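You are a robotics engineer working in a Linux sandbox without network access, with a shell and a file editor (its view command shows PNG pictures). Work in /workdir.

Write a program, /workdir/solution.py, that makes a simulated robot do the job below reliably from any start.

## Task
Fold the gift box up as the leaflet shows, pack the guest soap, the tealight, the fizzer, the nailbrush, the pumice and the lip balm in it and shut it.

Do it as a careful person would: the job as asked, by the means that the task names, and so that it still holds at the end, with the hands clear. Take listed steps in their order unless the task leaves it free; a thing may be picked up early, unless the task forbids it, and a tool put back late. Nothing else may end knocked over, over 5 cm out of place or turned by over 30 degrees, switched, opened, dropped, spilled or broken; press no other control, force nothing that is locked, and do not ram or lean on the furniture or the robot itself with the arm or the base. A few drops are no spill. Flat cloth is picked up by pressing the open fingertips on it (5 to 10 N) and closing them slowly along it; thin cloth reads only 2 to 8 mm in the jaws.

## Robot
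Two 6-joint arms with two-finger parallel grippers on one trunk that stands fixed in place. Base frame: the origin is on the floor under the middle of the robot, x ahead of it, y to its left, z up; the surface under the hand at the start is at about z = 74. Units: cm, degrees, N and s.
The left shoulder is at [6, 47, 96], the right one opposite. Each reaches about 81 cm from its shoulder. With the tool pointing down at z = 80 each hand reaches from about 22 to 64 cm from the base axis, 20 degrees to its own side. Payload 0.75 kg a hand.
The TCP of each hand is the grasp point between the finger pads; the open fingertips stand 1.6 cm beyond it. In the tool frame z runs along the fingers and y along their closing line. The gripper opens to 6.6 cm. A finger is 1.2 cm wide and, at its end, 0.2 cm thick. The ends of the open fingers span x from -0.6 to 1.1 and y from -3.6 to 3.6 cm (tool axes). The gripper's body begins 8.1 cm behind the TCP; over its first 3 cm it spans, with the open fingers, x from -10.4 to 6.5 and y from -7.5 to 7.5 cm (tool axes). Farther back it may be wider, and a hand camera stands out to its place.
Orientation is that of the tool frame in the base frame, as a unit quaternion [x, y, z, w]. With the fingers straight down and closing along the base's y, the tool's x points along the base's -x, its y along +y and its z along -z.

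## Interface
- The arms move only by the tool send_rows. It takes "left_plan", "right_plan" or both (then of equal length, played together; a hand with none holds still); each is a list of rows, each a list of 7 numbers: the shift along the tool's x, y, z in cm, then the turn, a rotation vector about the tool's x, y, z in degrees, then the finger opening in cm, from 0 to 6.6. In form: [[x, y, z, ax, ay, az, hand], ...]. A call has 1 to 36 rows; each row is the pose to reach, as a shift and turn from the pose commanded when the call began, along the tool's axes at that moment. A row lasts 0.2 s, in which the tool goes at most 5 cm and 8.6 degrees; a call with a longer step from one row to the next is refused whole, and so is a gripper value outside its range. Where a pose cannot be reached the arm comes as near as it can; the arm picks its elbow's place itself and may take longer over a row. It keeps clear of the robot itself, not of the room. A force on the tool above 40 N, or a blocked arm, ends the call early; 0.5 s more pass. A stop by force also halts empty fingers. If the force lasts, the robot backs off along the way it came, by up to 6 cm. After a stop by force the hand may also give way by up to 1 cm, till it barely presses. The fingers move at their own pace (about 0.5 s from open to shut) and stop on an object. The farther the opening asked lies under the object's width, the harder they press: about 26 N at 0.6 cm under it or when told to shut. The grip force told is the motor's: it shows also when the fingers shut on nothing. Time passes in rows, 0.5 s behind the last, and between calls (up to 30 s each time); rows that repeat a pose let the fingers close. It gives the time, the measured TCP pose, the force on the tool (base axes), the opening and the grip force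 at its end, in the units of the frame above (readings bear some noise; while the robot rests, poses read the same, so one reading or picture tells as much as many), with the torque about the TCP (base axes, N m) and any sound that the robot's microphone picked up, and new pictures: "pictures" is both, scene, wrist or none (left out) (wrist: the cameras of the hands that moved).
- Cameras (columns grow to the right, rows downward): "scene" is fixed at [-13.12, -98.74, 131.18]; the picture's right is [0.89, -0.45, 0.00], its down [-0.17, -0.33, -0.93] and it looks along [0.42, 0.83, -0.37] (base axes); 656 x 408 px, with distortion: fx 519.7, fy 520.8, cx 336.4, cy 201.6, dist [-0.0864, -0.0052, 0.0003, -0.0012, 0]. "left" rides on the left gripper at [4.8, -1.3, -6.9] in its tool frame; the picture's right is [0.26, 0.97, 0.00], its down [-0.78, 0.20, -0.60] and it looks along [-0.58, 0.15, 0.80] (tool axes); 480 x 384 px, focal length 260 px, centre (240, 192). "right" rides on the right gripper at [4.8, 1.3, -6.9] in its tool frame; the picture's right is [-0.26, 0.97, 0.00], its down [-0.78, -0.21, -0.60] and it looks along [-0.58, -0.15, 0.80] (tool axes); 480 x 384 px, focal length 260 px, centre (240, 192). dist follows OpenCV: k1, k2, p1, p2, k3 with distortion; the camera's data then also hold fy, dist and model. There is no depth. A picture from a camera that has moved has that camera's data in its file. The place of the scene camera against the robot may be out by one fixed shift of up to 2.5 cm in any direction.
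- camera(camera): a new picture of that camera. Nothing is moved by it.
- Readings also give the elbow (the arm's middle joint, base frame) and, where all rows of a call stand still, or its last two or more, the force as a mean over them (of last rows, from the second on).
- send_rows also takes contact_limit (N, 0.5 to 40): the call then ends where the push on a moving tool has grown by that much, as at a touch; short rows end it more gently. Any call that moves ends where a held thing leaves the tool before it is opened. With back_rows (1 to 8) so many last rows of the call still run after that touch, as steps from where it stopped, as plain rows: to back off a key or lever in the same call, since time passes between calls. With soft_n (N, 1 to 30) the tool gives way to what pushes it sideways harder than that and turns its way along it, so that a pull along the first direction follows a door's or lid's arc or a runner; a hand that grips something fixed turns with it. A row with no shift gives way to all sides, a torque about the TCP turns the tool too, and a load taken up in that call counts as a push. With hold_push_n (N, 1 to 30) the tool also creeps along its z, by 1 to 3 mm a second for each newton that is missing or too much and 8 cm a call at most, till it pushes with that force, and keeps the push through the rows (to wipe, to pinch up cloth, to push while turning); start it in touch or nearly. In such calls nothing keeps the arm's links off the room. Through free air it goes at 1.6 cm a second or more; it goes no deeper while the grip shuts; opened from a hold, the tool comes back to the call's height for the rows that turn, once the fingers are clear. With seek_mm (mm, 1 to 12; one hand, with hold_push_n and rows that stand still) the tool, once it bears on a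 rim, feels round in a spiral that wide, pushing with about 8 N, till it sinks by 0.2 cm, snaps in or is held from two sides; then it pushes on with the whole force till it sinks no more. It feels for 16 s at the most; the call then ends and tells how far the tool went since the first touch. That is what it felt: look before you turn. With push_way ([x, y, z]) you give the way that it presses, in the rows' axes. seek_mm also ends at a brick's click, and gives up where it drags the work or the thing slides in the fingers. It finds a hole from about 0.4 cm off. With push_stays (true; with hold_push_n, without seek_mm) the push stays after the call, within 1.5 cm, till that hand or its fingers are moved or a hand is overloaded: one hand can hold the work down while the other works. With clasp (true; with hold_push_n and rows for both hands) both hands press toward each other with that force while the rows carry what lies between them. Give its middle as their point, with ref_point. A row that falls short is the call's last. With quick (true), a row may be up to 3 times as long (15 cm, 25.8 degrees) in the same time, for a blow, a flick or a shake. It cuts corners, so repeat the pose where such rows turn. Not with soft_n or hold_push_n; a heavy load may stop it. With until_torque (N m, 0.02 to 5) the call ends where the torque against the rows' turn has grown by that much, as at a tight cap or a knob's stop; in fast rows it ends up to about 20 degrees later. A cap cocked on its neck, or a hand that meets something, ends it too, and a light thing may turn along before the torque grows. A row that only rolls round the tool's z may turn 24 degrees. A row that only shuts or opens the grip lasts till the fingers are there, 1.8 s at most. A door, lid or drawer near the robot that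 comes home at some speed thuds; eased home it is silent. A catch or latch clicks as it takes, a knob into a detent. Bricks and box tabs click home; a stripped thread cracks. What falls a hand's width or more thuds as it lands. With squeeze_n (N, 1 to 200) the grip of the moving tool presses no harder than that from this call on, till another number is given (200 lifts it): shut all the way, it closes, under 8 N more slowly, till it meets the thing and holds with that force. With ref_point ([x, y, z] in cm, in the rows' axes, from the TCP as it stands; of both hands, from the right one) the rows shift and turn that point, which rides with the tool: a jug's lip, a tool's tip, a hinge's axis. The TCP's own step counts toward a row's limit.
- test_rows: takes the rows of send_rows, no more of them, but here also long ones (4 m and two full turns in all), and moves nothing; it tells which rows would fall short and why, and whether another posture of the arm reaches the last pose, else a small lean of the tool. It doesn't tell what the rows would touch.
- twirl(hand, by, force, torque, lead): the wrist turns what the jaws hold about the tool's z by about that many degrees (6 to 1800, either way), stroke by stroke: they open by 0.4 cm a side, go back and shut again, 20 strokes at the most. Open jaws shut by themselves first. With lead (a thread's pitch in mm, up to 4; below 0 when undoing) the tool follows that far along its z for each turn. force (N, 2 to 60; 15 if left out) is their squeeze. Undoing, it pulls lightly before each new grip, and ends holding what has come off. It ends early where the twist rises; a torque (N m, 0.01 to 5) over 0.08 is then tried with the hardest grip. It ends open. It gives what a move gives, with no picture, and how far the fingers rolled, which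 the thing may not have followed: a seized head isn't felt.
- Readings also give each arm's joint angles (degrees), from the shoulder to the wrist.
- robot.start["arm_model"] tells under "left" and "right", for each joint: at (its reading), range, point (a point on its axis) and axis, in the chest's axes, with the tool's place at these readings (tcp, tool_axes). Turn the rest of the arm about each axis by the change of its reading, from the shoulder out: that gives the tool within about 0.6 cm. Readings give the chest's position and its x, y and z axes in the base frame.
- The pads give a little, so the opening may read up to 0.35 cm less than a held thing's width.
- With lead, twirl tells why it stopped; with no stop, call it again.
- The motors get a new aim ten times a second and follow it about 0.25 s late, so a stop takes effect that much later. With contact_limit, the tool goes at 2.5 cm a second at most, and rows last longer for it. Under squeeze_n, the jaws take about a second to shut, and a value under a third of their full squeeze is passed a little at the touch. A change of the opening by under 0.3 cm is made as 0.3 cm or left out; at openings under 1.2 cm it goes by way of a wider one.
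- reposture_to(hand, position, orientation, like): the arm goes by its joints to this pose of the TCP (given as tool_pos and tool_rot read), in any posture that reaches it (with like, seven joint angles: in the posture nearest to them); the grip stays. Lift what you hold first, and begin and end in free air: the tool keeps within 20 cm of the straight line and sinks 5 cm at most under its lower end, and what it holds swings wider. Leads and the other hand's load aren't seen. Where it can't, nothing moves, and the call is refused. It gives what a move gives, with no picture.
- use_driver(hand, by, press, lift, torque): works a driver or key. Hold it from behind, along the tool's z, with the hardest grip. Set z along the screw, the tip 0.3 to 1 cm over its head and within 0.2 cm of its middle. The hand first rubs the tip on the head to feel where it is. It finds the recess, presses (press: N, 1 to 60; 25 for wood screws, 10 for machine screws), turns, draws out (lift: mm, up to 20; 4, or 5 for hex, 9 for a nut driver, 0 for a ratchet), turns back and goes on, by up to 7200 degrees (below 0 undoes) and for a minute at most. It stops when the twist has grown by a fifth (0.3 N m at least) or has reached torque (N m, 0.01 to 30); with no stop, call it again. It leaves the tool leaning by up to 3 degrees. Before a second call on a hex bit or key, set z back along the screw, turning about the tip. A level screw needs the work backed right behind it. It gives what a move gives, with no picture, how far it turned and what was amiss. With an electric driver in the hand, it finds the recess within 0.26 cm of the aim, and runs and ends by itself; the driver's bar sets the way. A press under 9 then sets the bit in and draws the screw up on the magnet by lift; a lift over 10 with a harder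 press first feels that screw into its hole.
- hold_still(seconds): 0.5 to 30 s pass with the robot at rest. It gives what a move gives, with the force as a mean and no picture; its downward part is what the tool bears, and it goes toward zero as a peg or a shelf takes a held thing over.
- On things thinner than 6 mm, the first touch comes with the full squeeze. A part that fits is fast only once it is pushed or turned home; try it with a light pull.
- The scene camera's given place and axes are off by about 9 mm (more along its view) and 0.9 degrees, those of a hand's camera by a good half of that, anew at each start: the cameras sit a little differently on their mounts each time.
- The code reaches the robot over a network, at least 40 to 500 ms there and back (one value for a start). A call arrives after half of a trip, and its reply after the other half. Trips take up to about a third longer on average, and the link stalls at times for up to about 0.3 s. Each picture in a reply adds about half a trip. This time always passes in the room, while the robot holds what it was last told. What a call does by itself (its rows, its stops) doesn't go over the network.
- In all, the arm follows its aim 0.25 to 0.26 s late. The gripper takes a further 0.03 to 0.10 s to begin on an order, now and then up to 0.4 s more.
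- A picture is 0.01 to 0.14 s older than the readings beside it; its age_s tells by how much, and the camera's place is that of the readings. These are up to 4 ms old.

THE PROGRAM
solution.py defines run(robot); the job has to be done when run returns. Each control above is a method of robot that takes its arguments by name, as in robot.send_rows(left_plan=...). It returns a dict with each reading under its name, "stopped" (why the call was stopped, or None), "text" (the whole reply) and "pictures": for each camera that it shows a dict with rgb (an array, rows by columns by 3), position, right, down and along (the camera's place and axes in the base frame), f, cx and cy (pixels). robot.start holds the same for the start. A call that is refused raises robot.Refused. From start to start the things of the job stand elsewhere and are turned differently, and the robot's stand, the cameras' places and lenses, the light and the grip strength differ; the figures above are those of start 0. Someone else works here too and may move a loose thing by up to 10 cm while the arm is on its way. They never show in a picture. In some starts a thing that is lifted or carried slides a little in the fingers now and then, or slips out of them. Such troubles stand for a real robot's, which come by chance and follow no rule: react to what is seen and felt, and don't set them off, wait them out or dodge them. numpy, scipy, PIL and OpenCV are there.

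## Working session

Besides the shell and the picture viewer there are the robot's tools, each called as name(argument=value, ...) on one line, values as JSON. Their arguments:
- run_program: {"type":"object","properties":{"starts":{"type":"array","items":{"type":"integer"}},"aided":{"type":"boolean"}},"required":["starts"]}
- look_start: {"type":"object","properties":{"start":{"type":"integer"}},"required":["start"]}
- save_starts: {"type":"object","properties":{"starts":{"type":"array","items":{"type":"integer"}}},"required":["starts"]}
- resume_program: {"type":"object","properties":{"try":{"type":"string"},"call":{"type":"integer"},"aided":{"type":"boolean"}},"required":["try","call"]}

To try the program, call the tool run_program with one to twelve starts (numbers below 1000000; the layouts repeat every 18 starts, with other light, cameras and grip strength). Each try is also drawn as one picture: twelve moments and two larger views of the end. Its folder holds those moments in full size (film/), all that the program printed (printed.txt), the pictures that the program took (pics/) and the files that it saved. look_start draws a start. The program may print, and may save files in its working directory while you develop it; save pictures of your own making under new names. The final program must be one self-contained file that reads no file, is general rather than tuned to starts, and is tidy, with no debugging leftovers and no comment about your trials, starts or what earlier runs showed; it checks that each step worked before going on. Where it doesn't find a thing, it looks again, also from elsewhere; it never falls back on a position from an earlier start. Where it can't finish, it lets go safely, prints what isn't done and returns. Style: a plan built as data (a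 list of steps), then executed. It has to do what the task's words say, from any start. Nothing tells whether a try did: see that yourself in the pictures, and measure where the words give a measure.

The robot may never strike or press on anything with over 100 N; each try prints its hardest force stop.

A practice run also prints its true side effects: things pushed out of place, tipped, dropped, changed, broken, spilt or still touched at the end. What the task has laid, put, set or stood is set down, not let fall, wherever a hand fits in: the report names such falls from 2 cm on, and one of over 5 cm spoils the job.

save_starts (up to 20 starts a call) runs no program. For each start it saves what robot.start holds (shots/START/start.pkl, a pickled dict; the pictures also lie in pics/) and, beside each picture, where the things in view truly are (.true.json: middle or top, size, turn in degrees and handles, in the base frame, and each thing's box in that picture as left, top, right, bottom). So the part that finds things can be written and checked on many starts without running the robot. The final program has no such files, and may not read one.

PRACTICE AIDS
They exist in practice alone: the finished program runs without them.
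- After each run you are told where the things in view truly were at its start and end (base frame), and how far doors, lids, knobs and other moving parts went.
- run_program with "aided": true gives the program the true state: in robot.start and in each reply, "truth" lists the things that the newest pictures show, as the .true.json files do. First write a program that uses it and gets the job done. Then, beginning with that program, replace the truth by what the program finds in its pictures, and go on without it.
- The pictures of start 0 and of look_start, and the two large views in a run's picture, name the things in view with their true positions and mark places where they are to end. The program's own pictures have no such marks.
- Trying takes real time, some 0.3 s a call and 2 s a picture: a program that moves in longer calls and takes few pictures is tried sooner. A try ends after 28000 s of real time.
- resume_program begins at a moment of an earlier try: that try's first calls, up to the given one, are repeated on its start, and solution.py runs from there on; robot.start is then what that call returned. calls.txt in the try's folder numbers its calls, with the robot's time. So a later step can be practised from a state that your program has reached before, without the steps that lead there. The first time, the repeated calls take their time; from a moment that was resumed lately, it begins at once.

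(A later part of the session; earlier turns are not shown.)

```bash
cd /workdir; sed -n 1,330p src/k_steps.py; cat src/l_plan.py
```

```text
# ---------------------------------------------------------------- the steps

def chart_table(bench):
    """Calibrate on the flat box, then find the table's edge, the leaflet and the things to pack."""
    place, views = survey(bench.hands)
    bench.box = Box(place)
    for arm in bench.hands.arms:
        bench.park(arm)
    for arm in bench.hands.arms:
        views += bench.scout(arm, table_side(arm, 24), 3, (36, 44, 52))
        bench.park(arm)
    chart = Chart(views, 0, bench.edge)
    bench.edge = min(chart.near_edge(), place[0] - 8)
    bench.leaflet = chart.leaflet(bench.edge)
    bench.wares = find_wares(views, WARES, bench.edge, bench.blocks())
    for name in WARES:
        if name not in bench.wares:
            search(bench, name)


def table_side(arm, edge):
    return np.array([(x, -arm.sign * y, TABLE) for x in np.arange(edge, 77, 4) for y in range(10, 55, 4)])


def side_of(panel):
    return 1 if panel.startswith("right") else -1 if panel.startswith("left") else 0


def overhang(bench, box, panel, along):
    """Whether a flat panel's edge hangs over that of the table; None where the two are too close to tell."""
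    ends = [box.on(panel, PANELS[panel].length + away, along)[0] - bench.edge for away in (0, 1.3)]
    return True if max(ends) < -1.2 else False if min(ends) > 1 else None


def pry(bench, arm, turn_of_hand, panel, along, hinge, push):
    """Lift a flat panel by its edge till its crease keeps it off the table."""
    slips = 0
    for aside in (0, 0, 0.7, -0.7, 0):
        hanging = bool(overhang(bench, bench.box, panel, along))
        stroke = prying(bench.box, panel, along + aside, hinge, push + 2 * min(slips, 2), hanging)
        touches = stroke.touches
        for _ in range(3):
            bench.run(arm, stroke, turn_of_hand, touches[1:3])
            high = 0 if hanging else bench.miss(arm, stroke, touches[2])[2]
            bench.depth[arm] += np.clip(high, -0.8, 0.8)
            if abs(high) < 0.25:
                break
        bench.run(arm, stroke, turn_of_hand, touches[3:7])
        at_edge = bench.miss(arm, stroke, touches[6])
        if at_edge @ stroke.facing > 1.1 and at_edge[2] > 0.15:
            above = touches[1]._replace(point=touches[1].point + (1.3 + at_edge @ stroke.facing) * stroke.facing)
            bench.run(arm, stroke, turn_of_hand, [above, touches[0]], 8)
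            bench.look()
            bench.enter(arm, stroke, turn_of_hand)
            continue
        bench.run(arm, stroke, turn_of_hand, touches[7:13], 1.2)
        drift = bench.miss(arm, stroke, touches[12]) - at_edge
        slipped = drift @ stroke.facing > 1.5 or drift[2] > 0.62
        slips += slipped
        bench.run(arm, stroke, turn_of_hand, touches[13:] + touches[:1], 8, 2, pictures="wrist")
        bench.expect({hinge: bench.box.angles[hinge] + (0 if slipped else 9)}, 30 if hinge == "back wall" else 8)
        if slipped and bench.glance(arm) and bench.box.angles[hinge] < 3:
            continue
        bench.look(hinge)
        if lifted(bench.box, panel):
            return
        bench.enter(arm, stroke, turn_of_hand)
    raise Failed("the %s stays flat" % hinge)


def lifted(box, panel):
    return box.on(panel, PANELS[panel].length, 0, -CARD / 2)[2] > TABLE + 0.5


class Fold(NamedTuple):
    """Where along its edge and how far in a panel is taken, where the card may be held down meanwhile,
    how far the panel is bent over, and the angle that it has to keep."""
    along: float
    under: float
    holds: tuple
    bend: float
    least: float


def fold_up(bench, panel, fold, station):
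    """Pry a panel up and bend it so far over that it springs back to the angle that it has to keep."""
    along, under, holds, bend, least = fold
    if bench.box.angles[panel] >= least:
        return
    if bench.box.angles[panel] > 60:
        bend = min(bend + 10, 172)

    def make(box):
        laid = box.tipped(1)
        stroke = bending(laid.bent({panel: max(box.angles[panel], 12)}), panel, along, under, bend)
        if not lifted(laid, panel):
            hanging = overhang(bench, laid, panel, along)
            first = prying(laid, panel, along, panel, 10, hanging)
            stroke = None if hanging is None else first._replace(touches=first.touches + stroke.touches)
        if PANELS[panel].parent == "base":
            return stroke, [holding(box, -side_of(panel) * x, y, 23) for x, y in holds]
        lid_area = np.array([box.point(x, y) for x in range(-12, 13, 2) for y in range(12, 31, 2)])
        return stroke, [pinning(box.bent({panel: least}), -side_of(panel) * x, y, 23) for x, y in holds
                        if distance(lid_area, bench.things()).min() > 0.8]

    arm, turn_of_hand = bench.prepare(make, station)
    if not lifted(bench.box, panel):
        pry(bench, arm, turn_of_hand, panel, along, panel, 10)
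    for _ in range(3):
        stroke = bending(bench.box, panel, along, under, bend)
        bench.enter(arm, stroke, turn_of_hand)
        bench.expect({panel: 0.6 * (bend - 13)}, 90)
        bench.run(arm, stroke, turn_of_hand, stroke.touches[1:-10])
        bench.expect({ear: -20 for ear in family(panel)[1:]}, 45)
        bench.drive(arm, stroke, turn_of_hand, stroke.touches[-10:-5])
        bench.run(arm, stroke, turn_of_hand, stroke.touches[-5:])
        bench.look(panel)
        if bench.box.angles[panel] >= least:
            break
        if bench.box.angles[panel] < 28:
            bench.expect({panel: 0}, 2)
            raise Failed("the finger did not get under the %s" % panel)
        if bench.box.angles[panel] > least - 25:
            bend = min(bend + (least + 4 - bench.box.angles[panel]) / 0.6, 172)
    if bench.box.angles[panel] < least - 4:
        raise Failed("the %s springs back too far" % panel)


def turn_in(bench, ear, station):
    """Sweep an ear in so far that it springs back to about square."""
    end = np.sign(PANELS[ear].crease[1])
    side, bend = PANELS[ear].parent, 155
    if bench.doubts[ear] > 5:
        bench.look(ear)
    if bench.box.angles[ear] >= 78:
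        return
    arm, turn_of_hand = bench.prepare(lambda box: (sweeping(box, ear, bend), [
        holding(box, -side_of(ear) * x, -end * y, 15) for x, y in ((2, 2), (4, 3.5), (0, 4))]), station)
    for _ in range(3):
        stroke = sweeping(bench.box, ear, bend)
        bench.enter(arm, stroke, turn_of_hand)
        bench.expect({ear: 50}, 100)
        bench.expect({side: bench.box.angles[side]}, 6)
        bench.run(arm, stroke, turn_of_hand, stroke.touches[1:10], 8, 3)
        bench.run(arm, stroke, turn_of_hand, stroke.touches[10:], 7)
        bench.expect({ear: 88}, 100)
        bench.look(ear)
        if bench.box.angles[ear] >= 78:
            break
        bend = min(bend + 8, 170)
    else:
        raise Failed("the %s springs back too far" % ear)
    if bench.box.angles[side] < 89:
        square_side(bench, arm, sweeping(bench.box, ear, bend), turn_of_hand, side)


def square_side(bench, arm, stroke, turn_of_hand, side):
    """Give a side that leans out a firmer press than the one that ends the stroke on its ear."""
    press, near, above = stroke.touches[-3:]
    bench.enter(arm, stroke._replace(touches=[above]), turn_of_hand)
    bench.run(arm, stroke, turn_of_hand, [near, press.harder(4)], 4, 2)
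    bench.run(arm, stroke, turn_of_hand, [near, above], 4)
    bench.expect({side: bench.box.angles[side] + 2}, 6)
    bench.look(side)


def front_shut(box):
    return box.angles["front wall"] > 82 and box.angles["wall top"] + box.angles["inner wall"] > 168


def work_wall(bench, worker, touches, speed=3, rest=1, **options):
    """Play touches at the front wall. It comes and goes between the fingers, which the robot takes for a lost thing."""
    for _ in range(3):
        try:
            return bench.run(*worker, touches, speed, rest, **options)
        except Failed as trouble:
            if "left the tool" not in str(trouble):
                raise
            touches = touches[-1:]


def roll_over(bench, worker):
    """Raise the front wall and turn its inner half down; where that catches on the ears, ease off and come again."""
    arm, stroke, _ = worker
    work_wall(bench, worker, stroke.touches[1:7])
    for touch in stroke.touches[7:-9]:
        work_wall(bench, worker, [touch])
    for ease in (0, 7, 14, 3):
        for touch in rolling(stroke.touches[0].box, ease).touches[-9:-5]:
            for part in bench.steps_to(*worker, touch):
                work_wall(bench, worker, [part])
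        if bench.miss(arm, stroke, touch)[2] < 1:
            for touch in stroke.touches[-5:]:
                work_wall(bench, worker, [touch])
            return
    raise Failed("the inner wall catches on the ears")


def pinch_front(bench, worker):
    """Pinch the doubled wall shut. Where its tabs jam on the base, a rock of the hand lifts them over it."""
    arm, box = worker[0], bench.box
    work_wall(bench, worker, [astride(box, 0.4, 0.01)], rest=3)
    for push in (4, 4, 8, 8, 12, 12, 14):
        if arm.gap > 1.3:
            work_wall(bench, worker, [astride(box, 0.8, 0.01, -4, push, tilt) for tilt in (-7, 0, 7, 14, 7)]
                      + [astride(box, 0.8, 0.01, 0, 2)], rest=2)
    if arm.gap > 1.3:
        raise Failed("the tabs jam on the base")


def click_front(bench, worker):
    """Press the doubled wall down, held in the fingers or else from above, till both tabs click."""
    arm, box, hands = worker[0], bench.box, bench.hands
    for squeeze in (12, 20, 200):
        if hands.clicks < 2:
            work_wall(bench, worker, [astride(box, max(arm.pose()[0][2] - TABLE, 0.8), 1.6), astride(box, 2.2, 1.6)], 5, 2)
            work_wall(bench, worker, [astride(box, 2.2, 0.01)], rest=5, squeeze_n=squeeze)
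            for down in (8, 14, 20):
                if hands.clicks < 2:
                    work_wall(bench, worker, [astride(box, 2, 0.01, down)], rest=2)
            work_wall(bench, worker, [astride(box, 1.6, 0.01)], 5, 0)
    work_wall(bench, worker, [astride(box, 1.6, 2.4)], 5, 2, squeeze_n=200)
    work_wall(bench, worker, [astride(box, 4, 4), astride(box, 8, WIDE_OPEN)], 5)
    if hands.clicks == 1:
        work_wall(bench, worker, [on_front(box, 3), on_front(box, 2)], 5, 3)
        work_wall(bench, worker, [on_front(box, 0, 8), on_front(box, 0, 16)], rest=2)
        work_wall(bench, worker, [on_front(box, 5)], 6)
    if not hands.clicks:
        raise Failed("the tabs do not click in")


def lock_front(bench, station):
    """Raise the front wall, roll its inner half over the ears and click its tabs into the base."""
    if not front_shut(bench.box):
        bench.hands.clicks = 0
    if bench.hands.clicks:
        return
    if bench.box.angles["front wall"] < 30 and not lifted(bench.box, "inner wall"):
        arm, turn_of_hand = bench.prepare(lambda box: (prying(box, "inner wall", 0, "front wall", 8, False),
                                                       [holding(box, 0, y, 20) for y in (4, 6)]), station)
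        pry(bench, arm, turn_of_hand, "inner wall", 0, "front wall", 8)
    arm, turn_of_hand = bench.prepare(lambda box: (rolling(box), [holding(box, 0, y, 22) for y in (1, 3, 5)]), station)
    worker = arm, rolling(bench.box), turn_of_hand
    bench.expect(rolled(50, 70), 90)
    try:
        roll_over(bench, worker)
        bench.turned = None
        pinch_front(bench, worker)
        click_front(bench, worker)
    finally:
        if bench.hands.clicks:
            bench.expect(rolled(89, 179), 1)
    bench.look("front wall")
    if not front_shut(bench.box):
        raise Failed("the front wall is not locked")


def with_base_holds(stroke):
    """A stroke on the lid and holds on the base that are out of the lid's way."""
    states = sorted((touch.box for touch in stroke.touches), key=lambda box: box.slope)[-3:]
    return stroke, [holding(stroke.touches[0].box, 0, y, 18, states) for y in (-2, 0)] + [
        steadying(stroke.touches[0].box, 0, 18, states)]


def raise_back(bench, station):
    """Pry the lid up by its flap's edge to start the back wall's crease, then push the back wall upright."""
    def make(box):
        if overhang(bench, box, "flap", 0) is not False:
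            return None, []
        return with_base_holds(prying(box, "flap", 0, "back wall", 8, False))

    if bench.box.slope < 9:
        pry(bench, *bench.prepare(make, station), "flap", 0, "back wall", 8)
        if bench.box.slope < 9:
            raise Failed("the back wall stays flat")
    if bench.box.slope < 35:
        arm, turn_of_hand = bench.prepare(lambda box: with_base_holds(raising(box)), station)
        stroke = raising(bench.box)
        bench.expect({"back wall": 40}, 25)
        bench.expect({"lid": 5, "flap": bench.box.angles["flap"]}, 4)
        bench.run(arm, stroke, turn_of_hand, stroke.touches[1:-4])
        bench.run(arm, stroke, turn_of_hand, stroke.touches[-4:], 8)
        bench.look("back wall", "lid")
        if bench.box.slope < 35:
            raise Failed("the back wall sinks back")


TUCKED, LEVEL = 166, 178


def shutting_strokes(box):
    last = lowering(box)[-1].box
    return shutting(box), [steadying(box, 0, 18, [last.bent({"lid": last.angles["lid"] + more}) for more in (0, 4, 8)])]


def lid_under(bench, arm):
    """The lid's angle as the fingertip that presses on it tells."""
    _, y, z = (arm.pose()[0] - bench.box.point(0, 7.3, 4.84)) @ rot_z(bench.box.place[2])
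    return 94.6 - heading((-y, z))


def tuck_flap(bench, station):
    """Push the lid over and lead its flap in behind the front wall."""
    if bench.box.angles["lid"] > 25:
        bench.expect({"flap": 60}, 70)
        bench.look("flap")
    arm, turn_of_hand = bench.prepare(shutting_strokes, station)
    box = bench.box.bent({"flap": min(bench.box.angles["flap"], 80)})
    pusher, tucker = (arm, shutting(box), turn_of_hand), bench.holder
    other, hold, _ = tucker
    bench.expect({"back wall": 60, "lid": 50}, 90)
    bench.run(*pusher, lowering(box)[1:], 4)
    other.steady, bench.holder = False, None
    clear = Touch(box.point(0, -11, 8.5), box)
    bench.run(*tucker, [hold.touches[-3], clear], 6)
    bench.run(*pusher, [pressing(box, np.clip(122 - box.angles["flap"], 55, 62), 3.5)], 3)
    box = box.bent({"lid": lid_under(bench, arm)})
    if box.angles["lid"] > 68:
        raise Failed("the lid has gone down too early")
    bench.run(*tucker, [on_flap(box, box.angles["lid"], box.angles["flap"], away) for away in (2.5, 1)], 4)
    pairs = tucking(box, 112)
    bench.run_both((pusher, tucker), pairs[:5])
    bench.run_both((pusher, tucker), pairs[5:])
    bench.run_both((pusher, tucker), leaving(box))
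    bench.run(*tucker, [clear], 8, 0)
    if lid_under(bench, arm) < 79:
        raise Failed("the flap does not go in")
    pat_lid(bench, *pusher)


# ---------------------------------------------------------------- the plan

class Step(NamedTuple):
    what: str
    action: Callable
    arguments: tuple = ()


MIDDLE = 40, 0, 180
SIDE = Fold(0, 1.2, ((3, 0), (6, 0)), 168, 88)
WING = Fold(-0.8, 1.5, ((3, 17), (3, 14), (0, 13)), 168, 89)
FLAP = Fold(0, 1.5, ((0, 15), (0, 13.5)), 118, 58)
SLOTS = {"guest soap": (-4.6, 3.0, 90), "tealight": (0.9, -2.4, 0), "fizzer": (5.3, -2.4, 0),
         "nailbrush": (0.0, 3.0, 90), "pumice": (4.7, 3.0, 90), "lip balm": (-4.3, -3.0, 0)}


def make_plan(box):
    """The steps of the job. Each fold names the place of the box at which the arms reach it best."""
    near, far = ("right", "left") if cos(box.place[2]) < 0 else ("left", "right")
    return [
        Step("fold up the near side", fold_up, (near + " side", SIDE, (42, 0, 180))),
        Step("fold up the far side", fold_up, (far + " side", SIDE, (37, 0, 180))),
        *(Step("turn in the %s front ear" % side, turn_in, (side + " front ear", MIDDLE)) for side in (far, near)),
        Step("roll the front wall over and lock it", lock_front, (MIDDLE,)),
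        *(Step("turn in the %s back ear" % side, turn_in, (side + " back ear", MIDDLE)) for side in (far, near)),
        Step("raise the back wall", raise_back, ((40, 8, 180),)),
        Step("fold the far wing of the lid", fold_up, (far + " wing", WING, (40, 8, 170))),
        Step("fold the flap of the lid", fold_up, ("flap", FLAP, (40, 8, 175))),
        Step("fold the near wing of the lid", fold_up, (near + " wing", WING, (40, 10, 188))),
        *(Step("pack the " + name, pack, (name, slot)) for name, slot in SLOTS.items()),
        Step("shut the lid", shut_lid, (MIDDLE,))]


def attempt(bench, step, tries=9):
    """Do a step; after a trouble get the hands clear, look again and go on from what is seen."""
    bench.tried = []
    for count in range(tries):
        bench.turned = None
        try:
            if count and bench.box:
                bench.look(*(name for name, doubt in bench.doubts.items() if doubt > 5))
            step.action(bench, *step.arguments)
            return True
        except (Failed, bench.hands.robot.Refused) as trouble:
            print("Trying to %s: %s." % (step.what, trouble))
            bench.tried += [] if bench.turned is None else [bench.turned]
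            bench.recover()
    return False


def finish(bench):
    bench.let_go()
    for arm in bench.hands.arms:
        bench.park(arm)


def run(robot):
    bench = Bench(Hands(robot))
    if not attempt(bench, Step("find the box and the things", chart_table)):
        print("Nothing is done: the box was not found.")
        return
    plan = make_plan(bench.box)
    while plan and attempt(bench, plan[0]):
        plan.pop(0)
    attempt(bench, Step("take the hands clear", finish), 1)
    print("Not done: %s." % "; ".join(step.what for step in plan) if plan else "The box is folded, packed and shut.")
```

```bash
cd /workdir; cat src/h_stroke.py; diff src_068/i_folds.py src/i_folds.py; diff src_068/l_plan.py src/l_plan.py; diff src_068/k_steps.py src/k_steps.py
```

```text
# ---------------------------------------------------------------- strokes: fingertip paths with forces

NONE = np.zeros(3)


class Touch(NamedTuple):
    """A fingertip's place on a path, the box as it is then, the force, the way into what is touched, the opening,
    the hand's turn from that of the stroke, and how far up the finger the card may bear."""
    point: np.ndarray
    box: Box
    force: np.ndarray = NONE
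    into: np.ndarray = -UP
    opening: float = 0.0
    pitch: np.ndarray = np.eye(3)
    span: float = 0.0

    def harder(self, extra):
        return self._replace(force=self.force + extra * unit(self.force))


class Stroke(NamedTuple):
    """A path, the turns of the hand that may do it, the way its working finger faces (none if both work alike),
    the panels it works on, by how much the fingers may be short of room, and the range that each joint wants spare."""
    touches: list
    turns: np.ndarray
    facing: np.ndarray = UP
    panels: tuple = ()
    slack: float = 1e-3
    spare: float = 28.0

    def pose(self, touch, turns):
        """The fingertips' pose at a touch, for one turn of the hand or many."""
        side = -np.sign(turns[..., 1] @ self.facing)[..., None]
        rots = touch.pitch @ turns
        x, y, z = np.moveaxis(touch.into @ rots, -1, 0)
        thick = np.maximum(y * side[..., 0], 0) if touch.opening > 0 else np.abs(y)
        flank = np.maximum(0.21 * x, -0.35 * x) + 0.41 * thick - z
        bulge = 0.47 * np.abs(x) + 0.26 * thick + touch.span * np.maximum(flank, 0)
        return touch.point - side * rots[..., 1] * touch.opening / 2 - touch.into * bulge[..., None], rots


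def ramps(facing, tilts, yaws=(0,), spins=range(-50, 51, 5)):
    """Turns of the hand in which the inner face of a finger looks a level way, tilted up like a ramp."""
    down = [np.array([[0, s, 0], [s, 0, 0], [0, 0, -1]]) for s in (1, -1)]
    return np.array([rot_z(heading(facing) + yaw) @ rot_y(-tilt) @ rot_x(spin) @ hand
                     for tilt in tilts for yaw in yaws for spin in spins for hand in down])


def pointers(leans, toward=(1, 0), spread=180):
    """Turns of the hand in which the fingers lean toward a level way, give or take a spread."""
    return np.array([leaning(heading(toward) + azimuth, lean, roll) for lean in leans
                     for azimuth in np.arange(-spread, spread + 1, 15) for roll in range(-180, 180, 20)])


def swept(stroke, turn_of_hand, arm=None):
    """The balls of a hand along a stroke; with an arm, where it is told to be as it presses."""
    balls = []
    for touch in stroke.touches:
        pose, shape = stroke.pose(touch, turn_of_hand), hand_balls(touch.opening)
        pose = arm.pressing(*pose, touch.force) if arm and touch.force.any() else pose
        balls.append(np.column_stack([placed(shape, *pose), shape[:, 3]]))
    return np.concatenate(balls)


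def rank(arm, stroke, things):
    """The turns of the hand in which an arm can do a stroke, best first, with how good each is (0 to 1)."""
    turns, worth = stroke.turns, np.ones(len(stroke.turns))
    for touch in stroke.touches:
        worth = np.minimum(worth, arm.reach(*stroke.pose(touch, turns))[1] / (0.9 * stroke.spare) - 0.11)
    for touch in stroke.touches:
        turns, worth = turns[worth > 0], worth[worth > 0]
        fine, rough = room(*stroke.pose(touch, turns), touch.opening, touch.box.blocks() + things,
                           touch.box.blocks(stroke.panels) + things)
        worth = np.minimum(worth, np.minimum((fine / stroke.slack + 1) / 2, rough / 2))
    turns, worth = turns[worth > 0], worth[worth > 0]
    order = np.argsort(-worth, kind="stable")
    return turns[order], worth[order]


def cast(arms, work, holds, things):
    """Share a stroke and one of some holds, the earlier the better, out between the arms.
    Gives the worth, the working arm, both hands' turns and the hold."""
    best = 0, None, None, None, None
    for arm, other in (arms, arms[::-1]):
        turns, worth = rank(arm, work, things)
        paths = {}
        for place, hold in enumerate(holds):
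            liking = 0.8 ** place
            if not len(turns) or liking * worth[0] <= best[0]:
                break
            held, held_worth = rank(other, hold, things)
            shape = hand_balls(hold.touches[-1].opening)
            balls = placed(shape, *hold.pose(hold.touches[-1], held))
            for k in np.unique(np.geomspace(1, len(turns), 16).astype(int) - 1):
                if not len(held) or liking * worth[k] <= best[0]:
                    break
                if k not in paths:
                    paths[k] = np.concatenate([swept(work, turns[k]), swept(work, turns[k], arm) - (0, 0, 0, 1.5)])
                gaps = (cdist(balls.reshape(-1, 3), paths[k][:, :3]) - paths[k][:, 3]).min(1).reshape(len(held), -1)
                both = liking * np.minimum(np.minimum(held_worth, worth[k]), (gaps - shape[:, 3]).min(1) / 3)
                if both.max() > best[0]:
                    best = both.max(), arm, turns[k], held[both.argmax()], hold
    return best
24a25,38
> def pinning(box, x, y, force):
>     """Shut fingers that press the raised lid down to the table; the box tips back after it."""
>     def at(tip, away, press=0.0, opening=0.0):
>         state = box.tipped(tip)
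>         normal = state.frame("lid")[1][:, 2]
>         return Touch(state.on("lid", y - PANELS["lid"].crease[1], x, CARD / 2 + away), state, -press * normal, -normal,
>                      opening, turn(0.6 * (1 - tip) * box.slope * box.way(1, 0)))
> 
>     first = at(0, 3)
>     first = first._replace(point=first.point + 5 * UP)
>     touches = [first._replace(opening=WIDE_OPEN), first, at(0, 1.5), at(0.25, 0.7), at(0.5, 0.7), at(0.75, 0.7), at(1, 0.7)]
>     return Stroke([*touches, at(1, 0, 5), at(1, 0, force)], pointers((10, 20, 30, 38)))
> 
> 
54c68,76
<     touches = [Touch(edge + away * out + 6 * UP, box), Touch(edge + away * out + UP, box),
---
>     long = hinge == "back wall"
> 
>     def at(a):
>         state = box.bent({hinge: box.angles[hinge] + a})
>         return Touch(edge + state.on(panel, length, along) - box.on(panel, length, along), state,
>                      (torque(hinge, a) / lever + 4 - down - push * sin(a)) * UP - push * out,
>                      pitch=turn(min(1.5 * a, 15) * np.cross(UP, out)))
> 
>     touches = [Touch(edge + away * out + (10 if long else 6) * UP, box), Touch(edge + away * out + UP, box),
57,63c79,86
<     for a in (4, 8, 12, 17, 24, 32):
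<         state = box.bent({hinge: box.angles[hinge] + a})
<         point = edge + state.on(panel, length, along) - box.on(panel, length, along)
<         touches.append(Touch(point, state, (torque(hinge, a) / lever + 4 - down - push * sin(a)) * UP - push * out,
<                              pitch=turn(min(1.5 * a, 15) * np.cross(UP, out))))
<     touches += [touches[-1]._replace(force=NONE), Touch(point + (away + 1.2) * out, box),
<                 Touch(edge + (away + 0.2) * out + 2 * UP, box)]
---
>     if long:
>         touches += map(at, (4, 10, 18, 28, 38, 48))
>         touches += [touch._replace(point=touch.point - 1.2 * UP, force=NONE) for touch in map(at, (38, 26))]
>         touches.append(touches[-1]._replace(point=touches[-1].point + 4 * out))
>     else:
>         touches += map(at, (4, 8, 12, 17, 24, 32))
>         touches += [touches[-1]._replace(force=NONE), Touch(touches[-1].point + (away + 1.2) * out, box),
>                     Touch(edge + (away + 0.2) * out + 2 * UP, box)]
183,185c206,208
<     """Shut fingers with the lid's end on their back."""
<     state = box.bent({"back wall": wall, "lid": lid})
<     point = state.on("lid", PANELS["lid"].length, 0, -CARD / 2) + box.way(0, away - 1, -2.3)
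---
>     """Shut fingers with the lid's end on their back, or that of its flap while it is flat."""
>     state, end = box.bent({"back wall": wall, "lid": lid}), "flap" if box.angles["flap"] < 40 else "lid"
>     point = state.on(end, PANELS[end].length, 0, -CARD / 2) + box.way(0, away - 1, -2.3)
189,205d211
< def hoisting(box, wing):
<     """The fingers take a wing and swing the lid up by it, so that the back wall's crease bends and not the lid's."""
<     facing = box.way(1, 0)
< 
<     def at(wall, opening, out=2.2, force=0.0):
<         state = box.bent({"back wall": wall, "lid": box.angles["lid"] + force})
<         axes = state.frame("lid")[1]
<         return Touch(state.on(wing, out, 1.2) - facing * opening / 2, state, force * (axes[:, 2] + axes[:, 0]), -UP, opening,
<                      turn(0.5 * wall * facing))
< 
<     begin = box.angles["back wall"]
<     touches = [at(begin, 3, 8), at(begin, 3), at(begin, 0.01)]
<     touches += [at(wall, 0.01, force=2.5) for wall in np.linspace(begin + 8, 62, 6)]
<     touches += [at(48, 0.01), at(32, 0.01), at(32, 3), at(32, 3, 8)]
<     return Stroke(touches, ramps(facing, (0,), spins=range(-35, 36, 5)), facing, (wing,))
< 
< 
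211c217,218
<     touches += [under_lid(box, slope - lid - 4, lid + 4, 1.5) for slope in (40, 54) if slope > wall + lid + 4]
---
>     touches += [under_lid(box, wall, lid, 0)] if wall + lid < 35 else []
>     touches += [under_lid(box, slope - lid - 4, lid + 4, 1.5) for slope in (28, 40, 54) if slope > wall + lid + 4]
27a28
>         Step("raise the back wall", raise_back, ((40, 8, 180),)),
31d31
<         Step("raise the back wall", raise_back, (near + " wing", MIDDLE)),
63c63
<         bench.expect({hinge: bench.box.angles[hinge] + (0 if slipped else 9)}, 8)
---
>         bench.expect({hinge: bench.box.angles[hinge] + (0 if slipped else 9)}, 30 if hinge == "back wall" else 8)
96,99c96,100
<         stroke = bending(box.bent({panel: max(box.angles[panel], 12)}), panel, along, under, bend)
<         if not lifted(box, panel):
<             hanging = overhang(bench, box, panel, along)
<             first = prying(box, panel, along, panel, 10, hanging)
---
>         laid = box.tipped(1)
>         stroke = bending(laid.bent({panel: max(box.angles[panel], 12)}), panel, along, under, bend)
>         if not lifted(laid, panel):
>             hanging = overhang(bench, laid, panel, along)
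>             first = prying(laid, panel, along, panel, 10, hanging)
101c102,106
<         return stroke, [holding(box, -side_of(panel) * x, y, 23) for x, y in holds]
---
>         if PANELS[panel].parent == "base":
>             return stroke, [holding(box, -side_of(panel) * x, y, 23) for x, y in holds]
>         lid_area = np.array([box.point(x, y) for x in range(-12, 13, 2) for y in range(12, 31, 2)])
>         return stroke, [pinning(box.bent({panel: least}), -side_of(panel) * x, y, 23) for x, y in holds
>                         if distance(lid_area, bench.things()).min() > 0.8]
257c262
<     states = sorted((touch.box for touch in stroke.touches), key=lid_slope)[-3:]
---
>     states = sorted((touch.box for touch in stroke.touches), key=lambda box: box.slope)[-3:]
262,276c267,276
< def lid_slope(box):
<     return box.angles["back wall"] + box.angles["lid"]
< 
< 
< def raise_back(bench, wing, station):
<     """Swing the lid up by a wing to start the back wall's crease, then push the back wall upright."""
<     if lid_slope(bench.box) < 14:
<         arm, turn_of_hand = bench.prepare(lambda box: with_base_holds(hoisting(box, wing)), station)
<         stroke = hoisting(bench.box, wing)
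<         bench.expect({"back wall": 22}, 30)
<         bench.expect({"lid": 0}, 2)
<         for first, last, rest in ((1, 2, 1), (2, 3, 4), (3, 9, 1), (9, 11, 0), (11, 12, 3), (12, 13, 0)):
<             bench.run(arm, stroke, turn_of_hand, stroke.touches[first:last], rest=rest)
<         bench.look("back wall", "lid")
<         if lid_slope(bench.box) < 14:
---
> def raise_back(bench, station):
>     """Pry the lid up by its flap's edge to start the back wall's crease, then push the back wall upright."""
>     def make(box):
>         if overhang(bench, box, "flap", 0) is not False:
>             return None, []
>         return with_base_holds(prying(box, "flap", 0, "back wall", 8, False))
> 
>     if bench.box.slope < 9:
>         pry(bench, *bench.prepare(make, station), "flap", 0, "back wall", 8)
>         if bench.box.slope < 9:
278c278
<     if lid_slope(bench.box) < 35:
---
>     if bench.box.slope < 35:
286c286
<         if lid_slope(bench.box) < 35:
---
>         if bench.box.slope < 35:
346c346
<     if lid_slope(bench.box) < TUCKED:
---
>     if bench.box.slope < TUCKED:
349c349
<         if TUCKED <= lid_slope(bench.box) < LEVEL:
---
>         if TUCKED <= bench.box.slope < LEVEL:
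358c358
<     if lid_slope(bench.box) < LEVEL:
---
>     if bench.box.slope < LEVEL:
```

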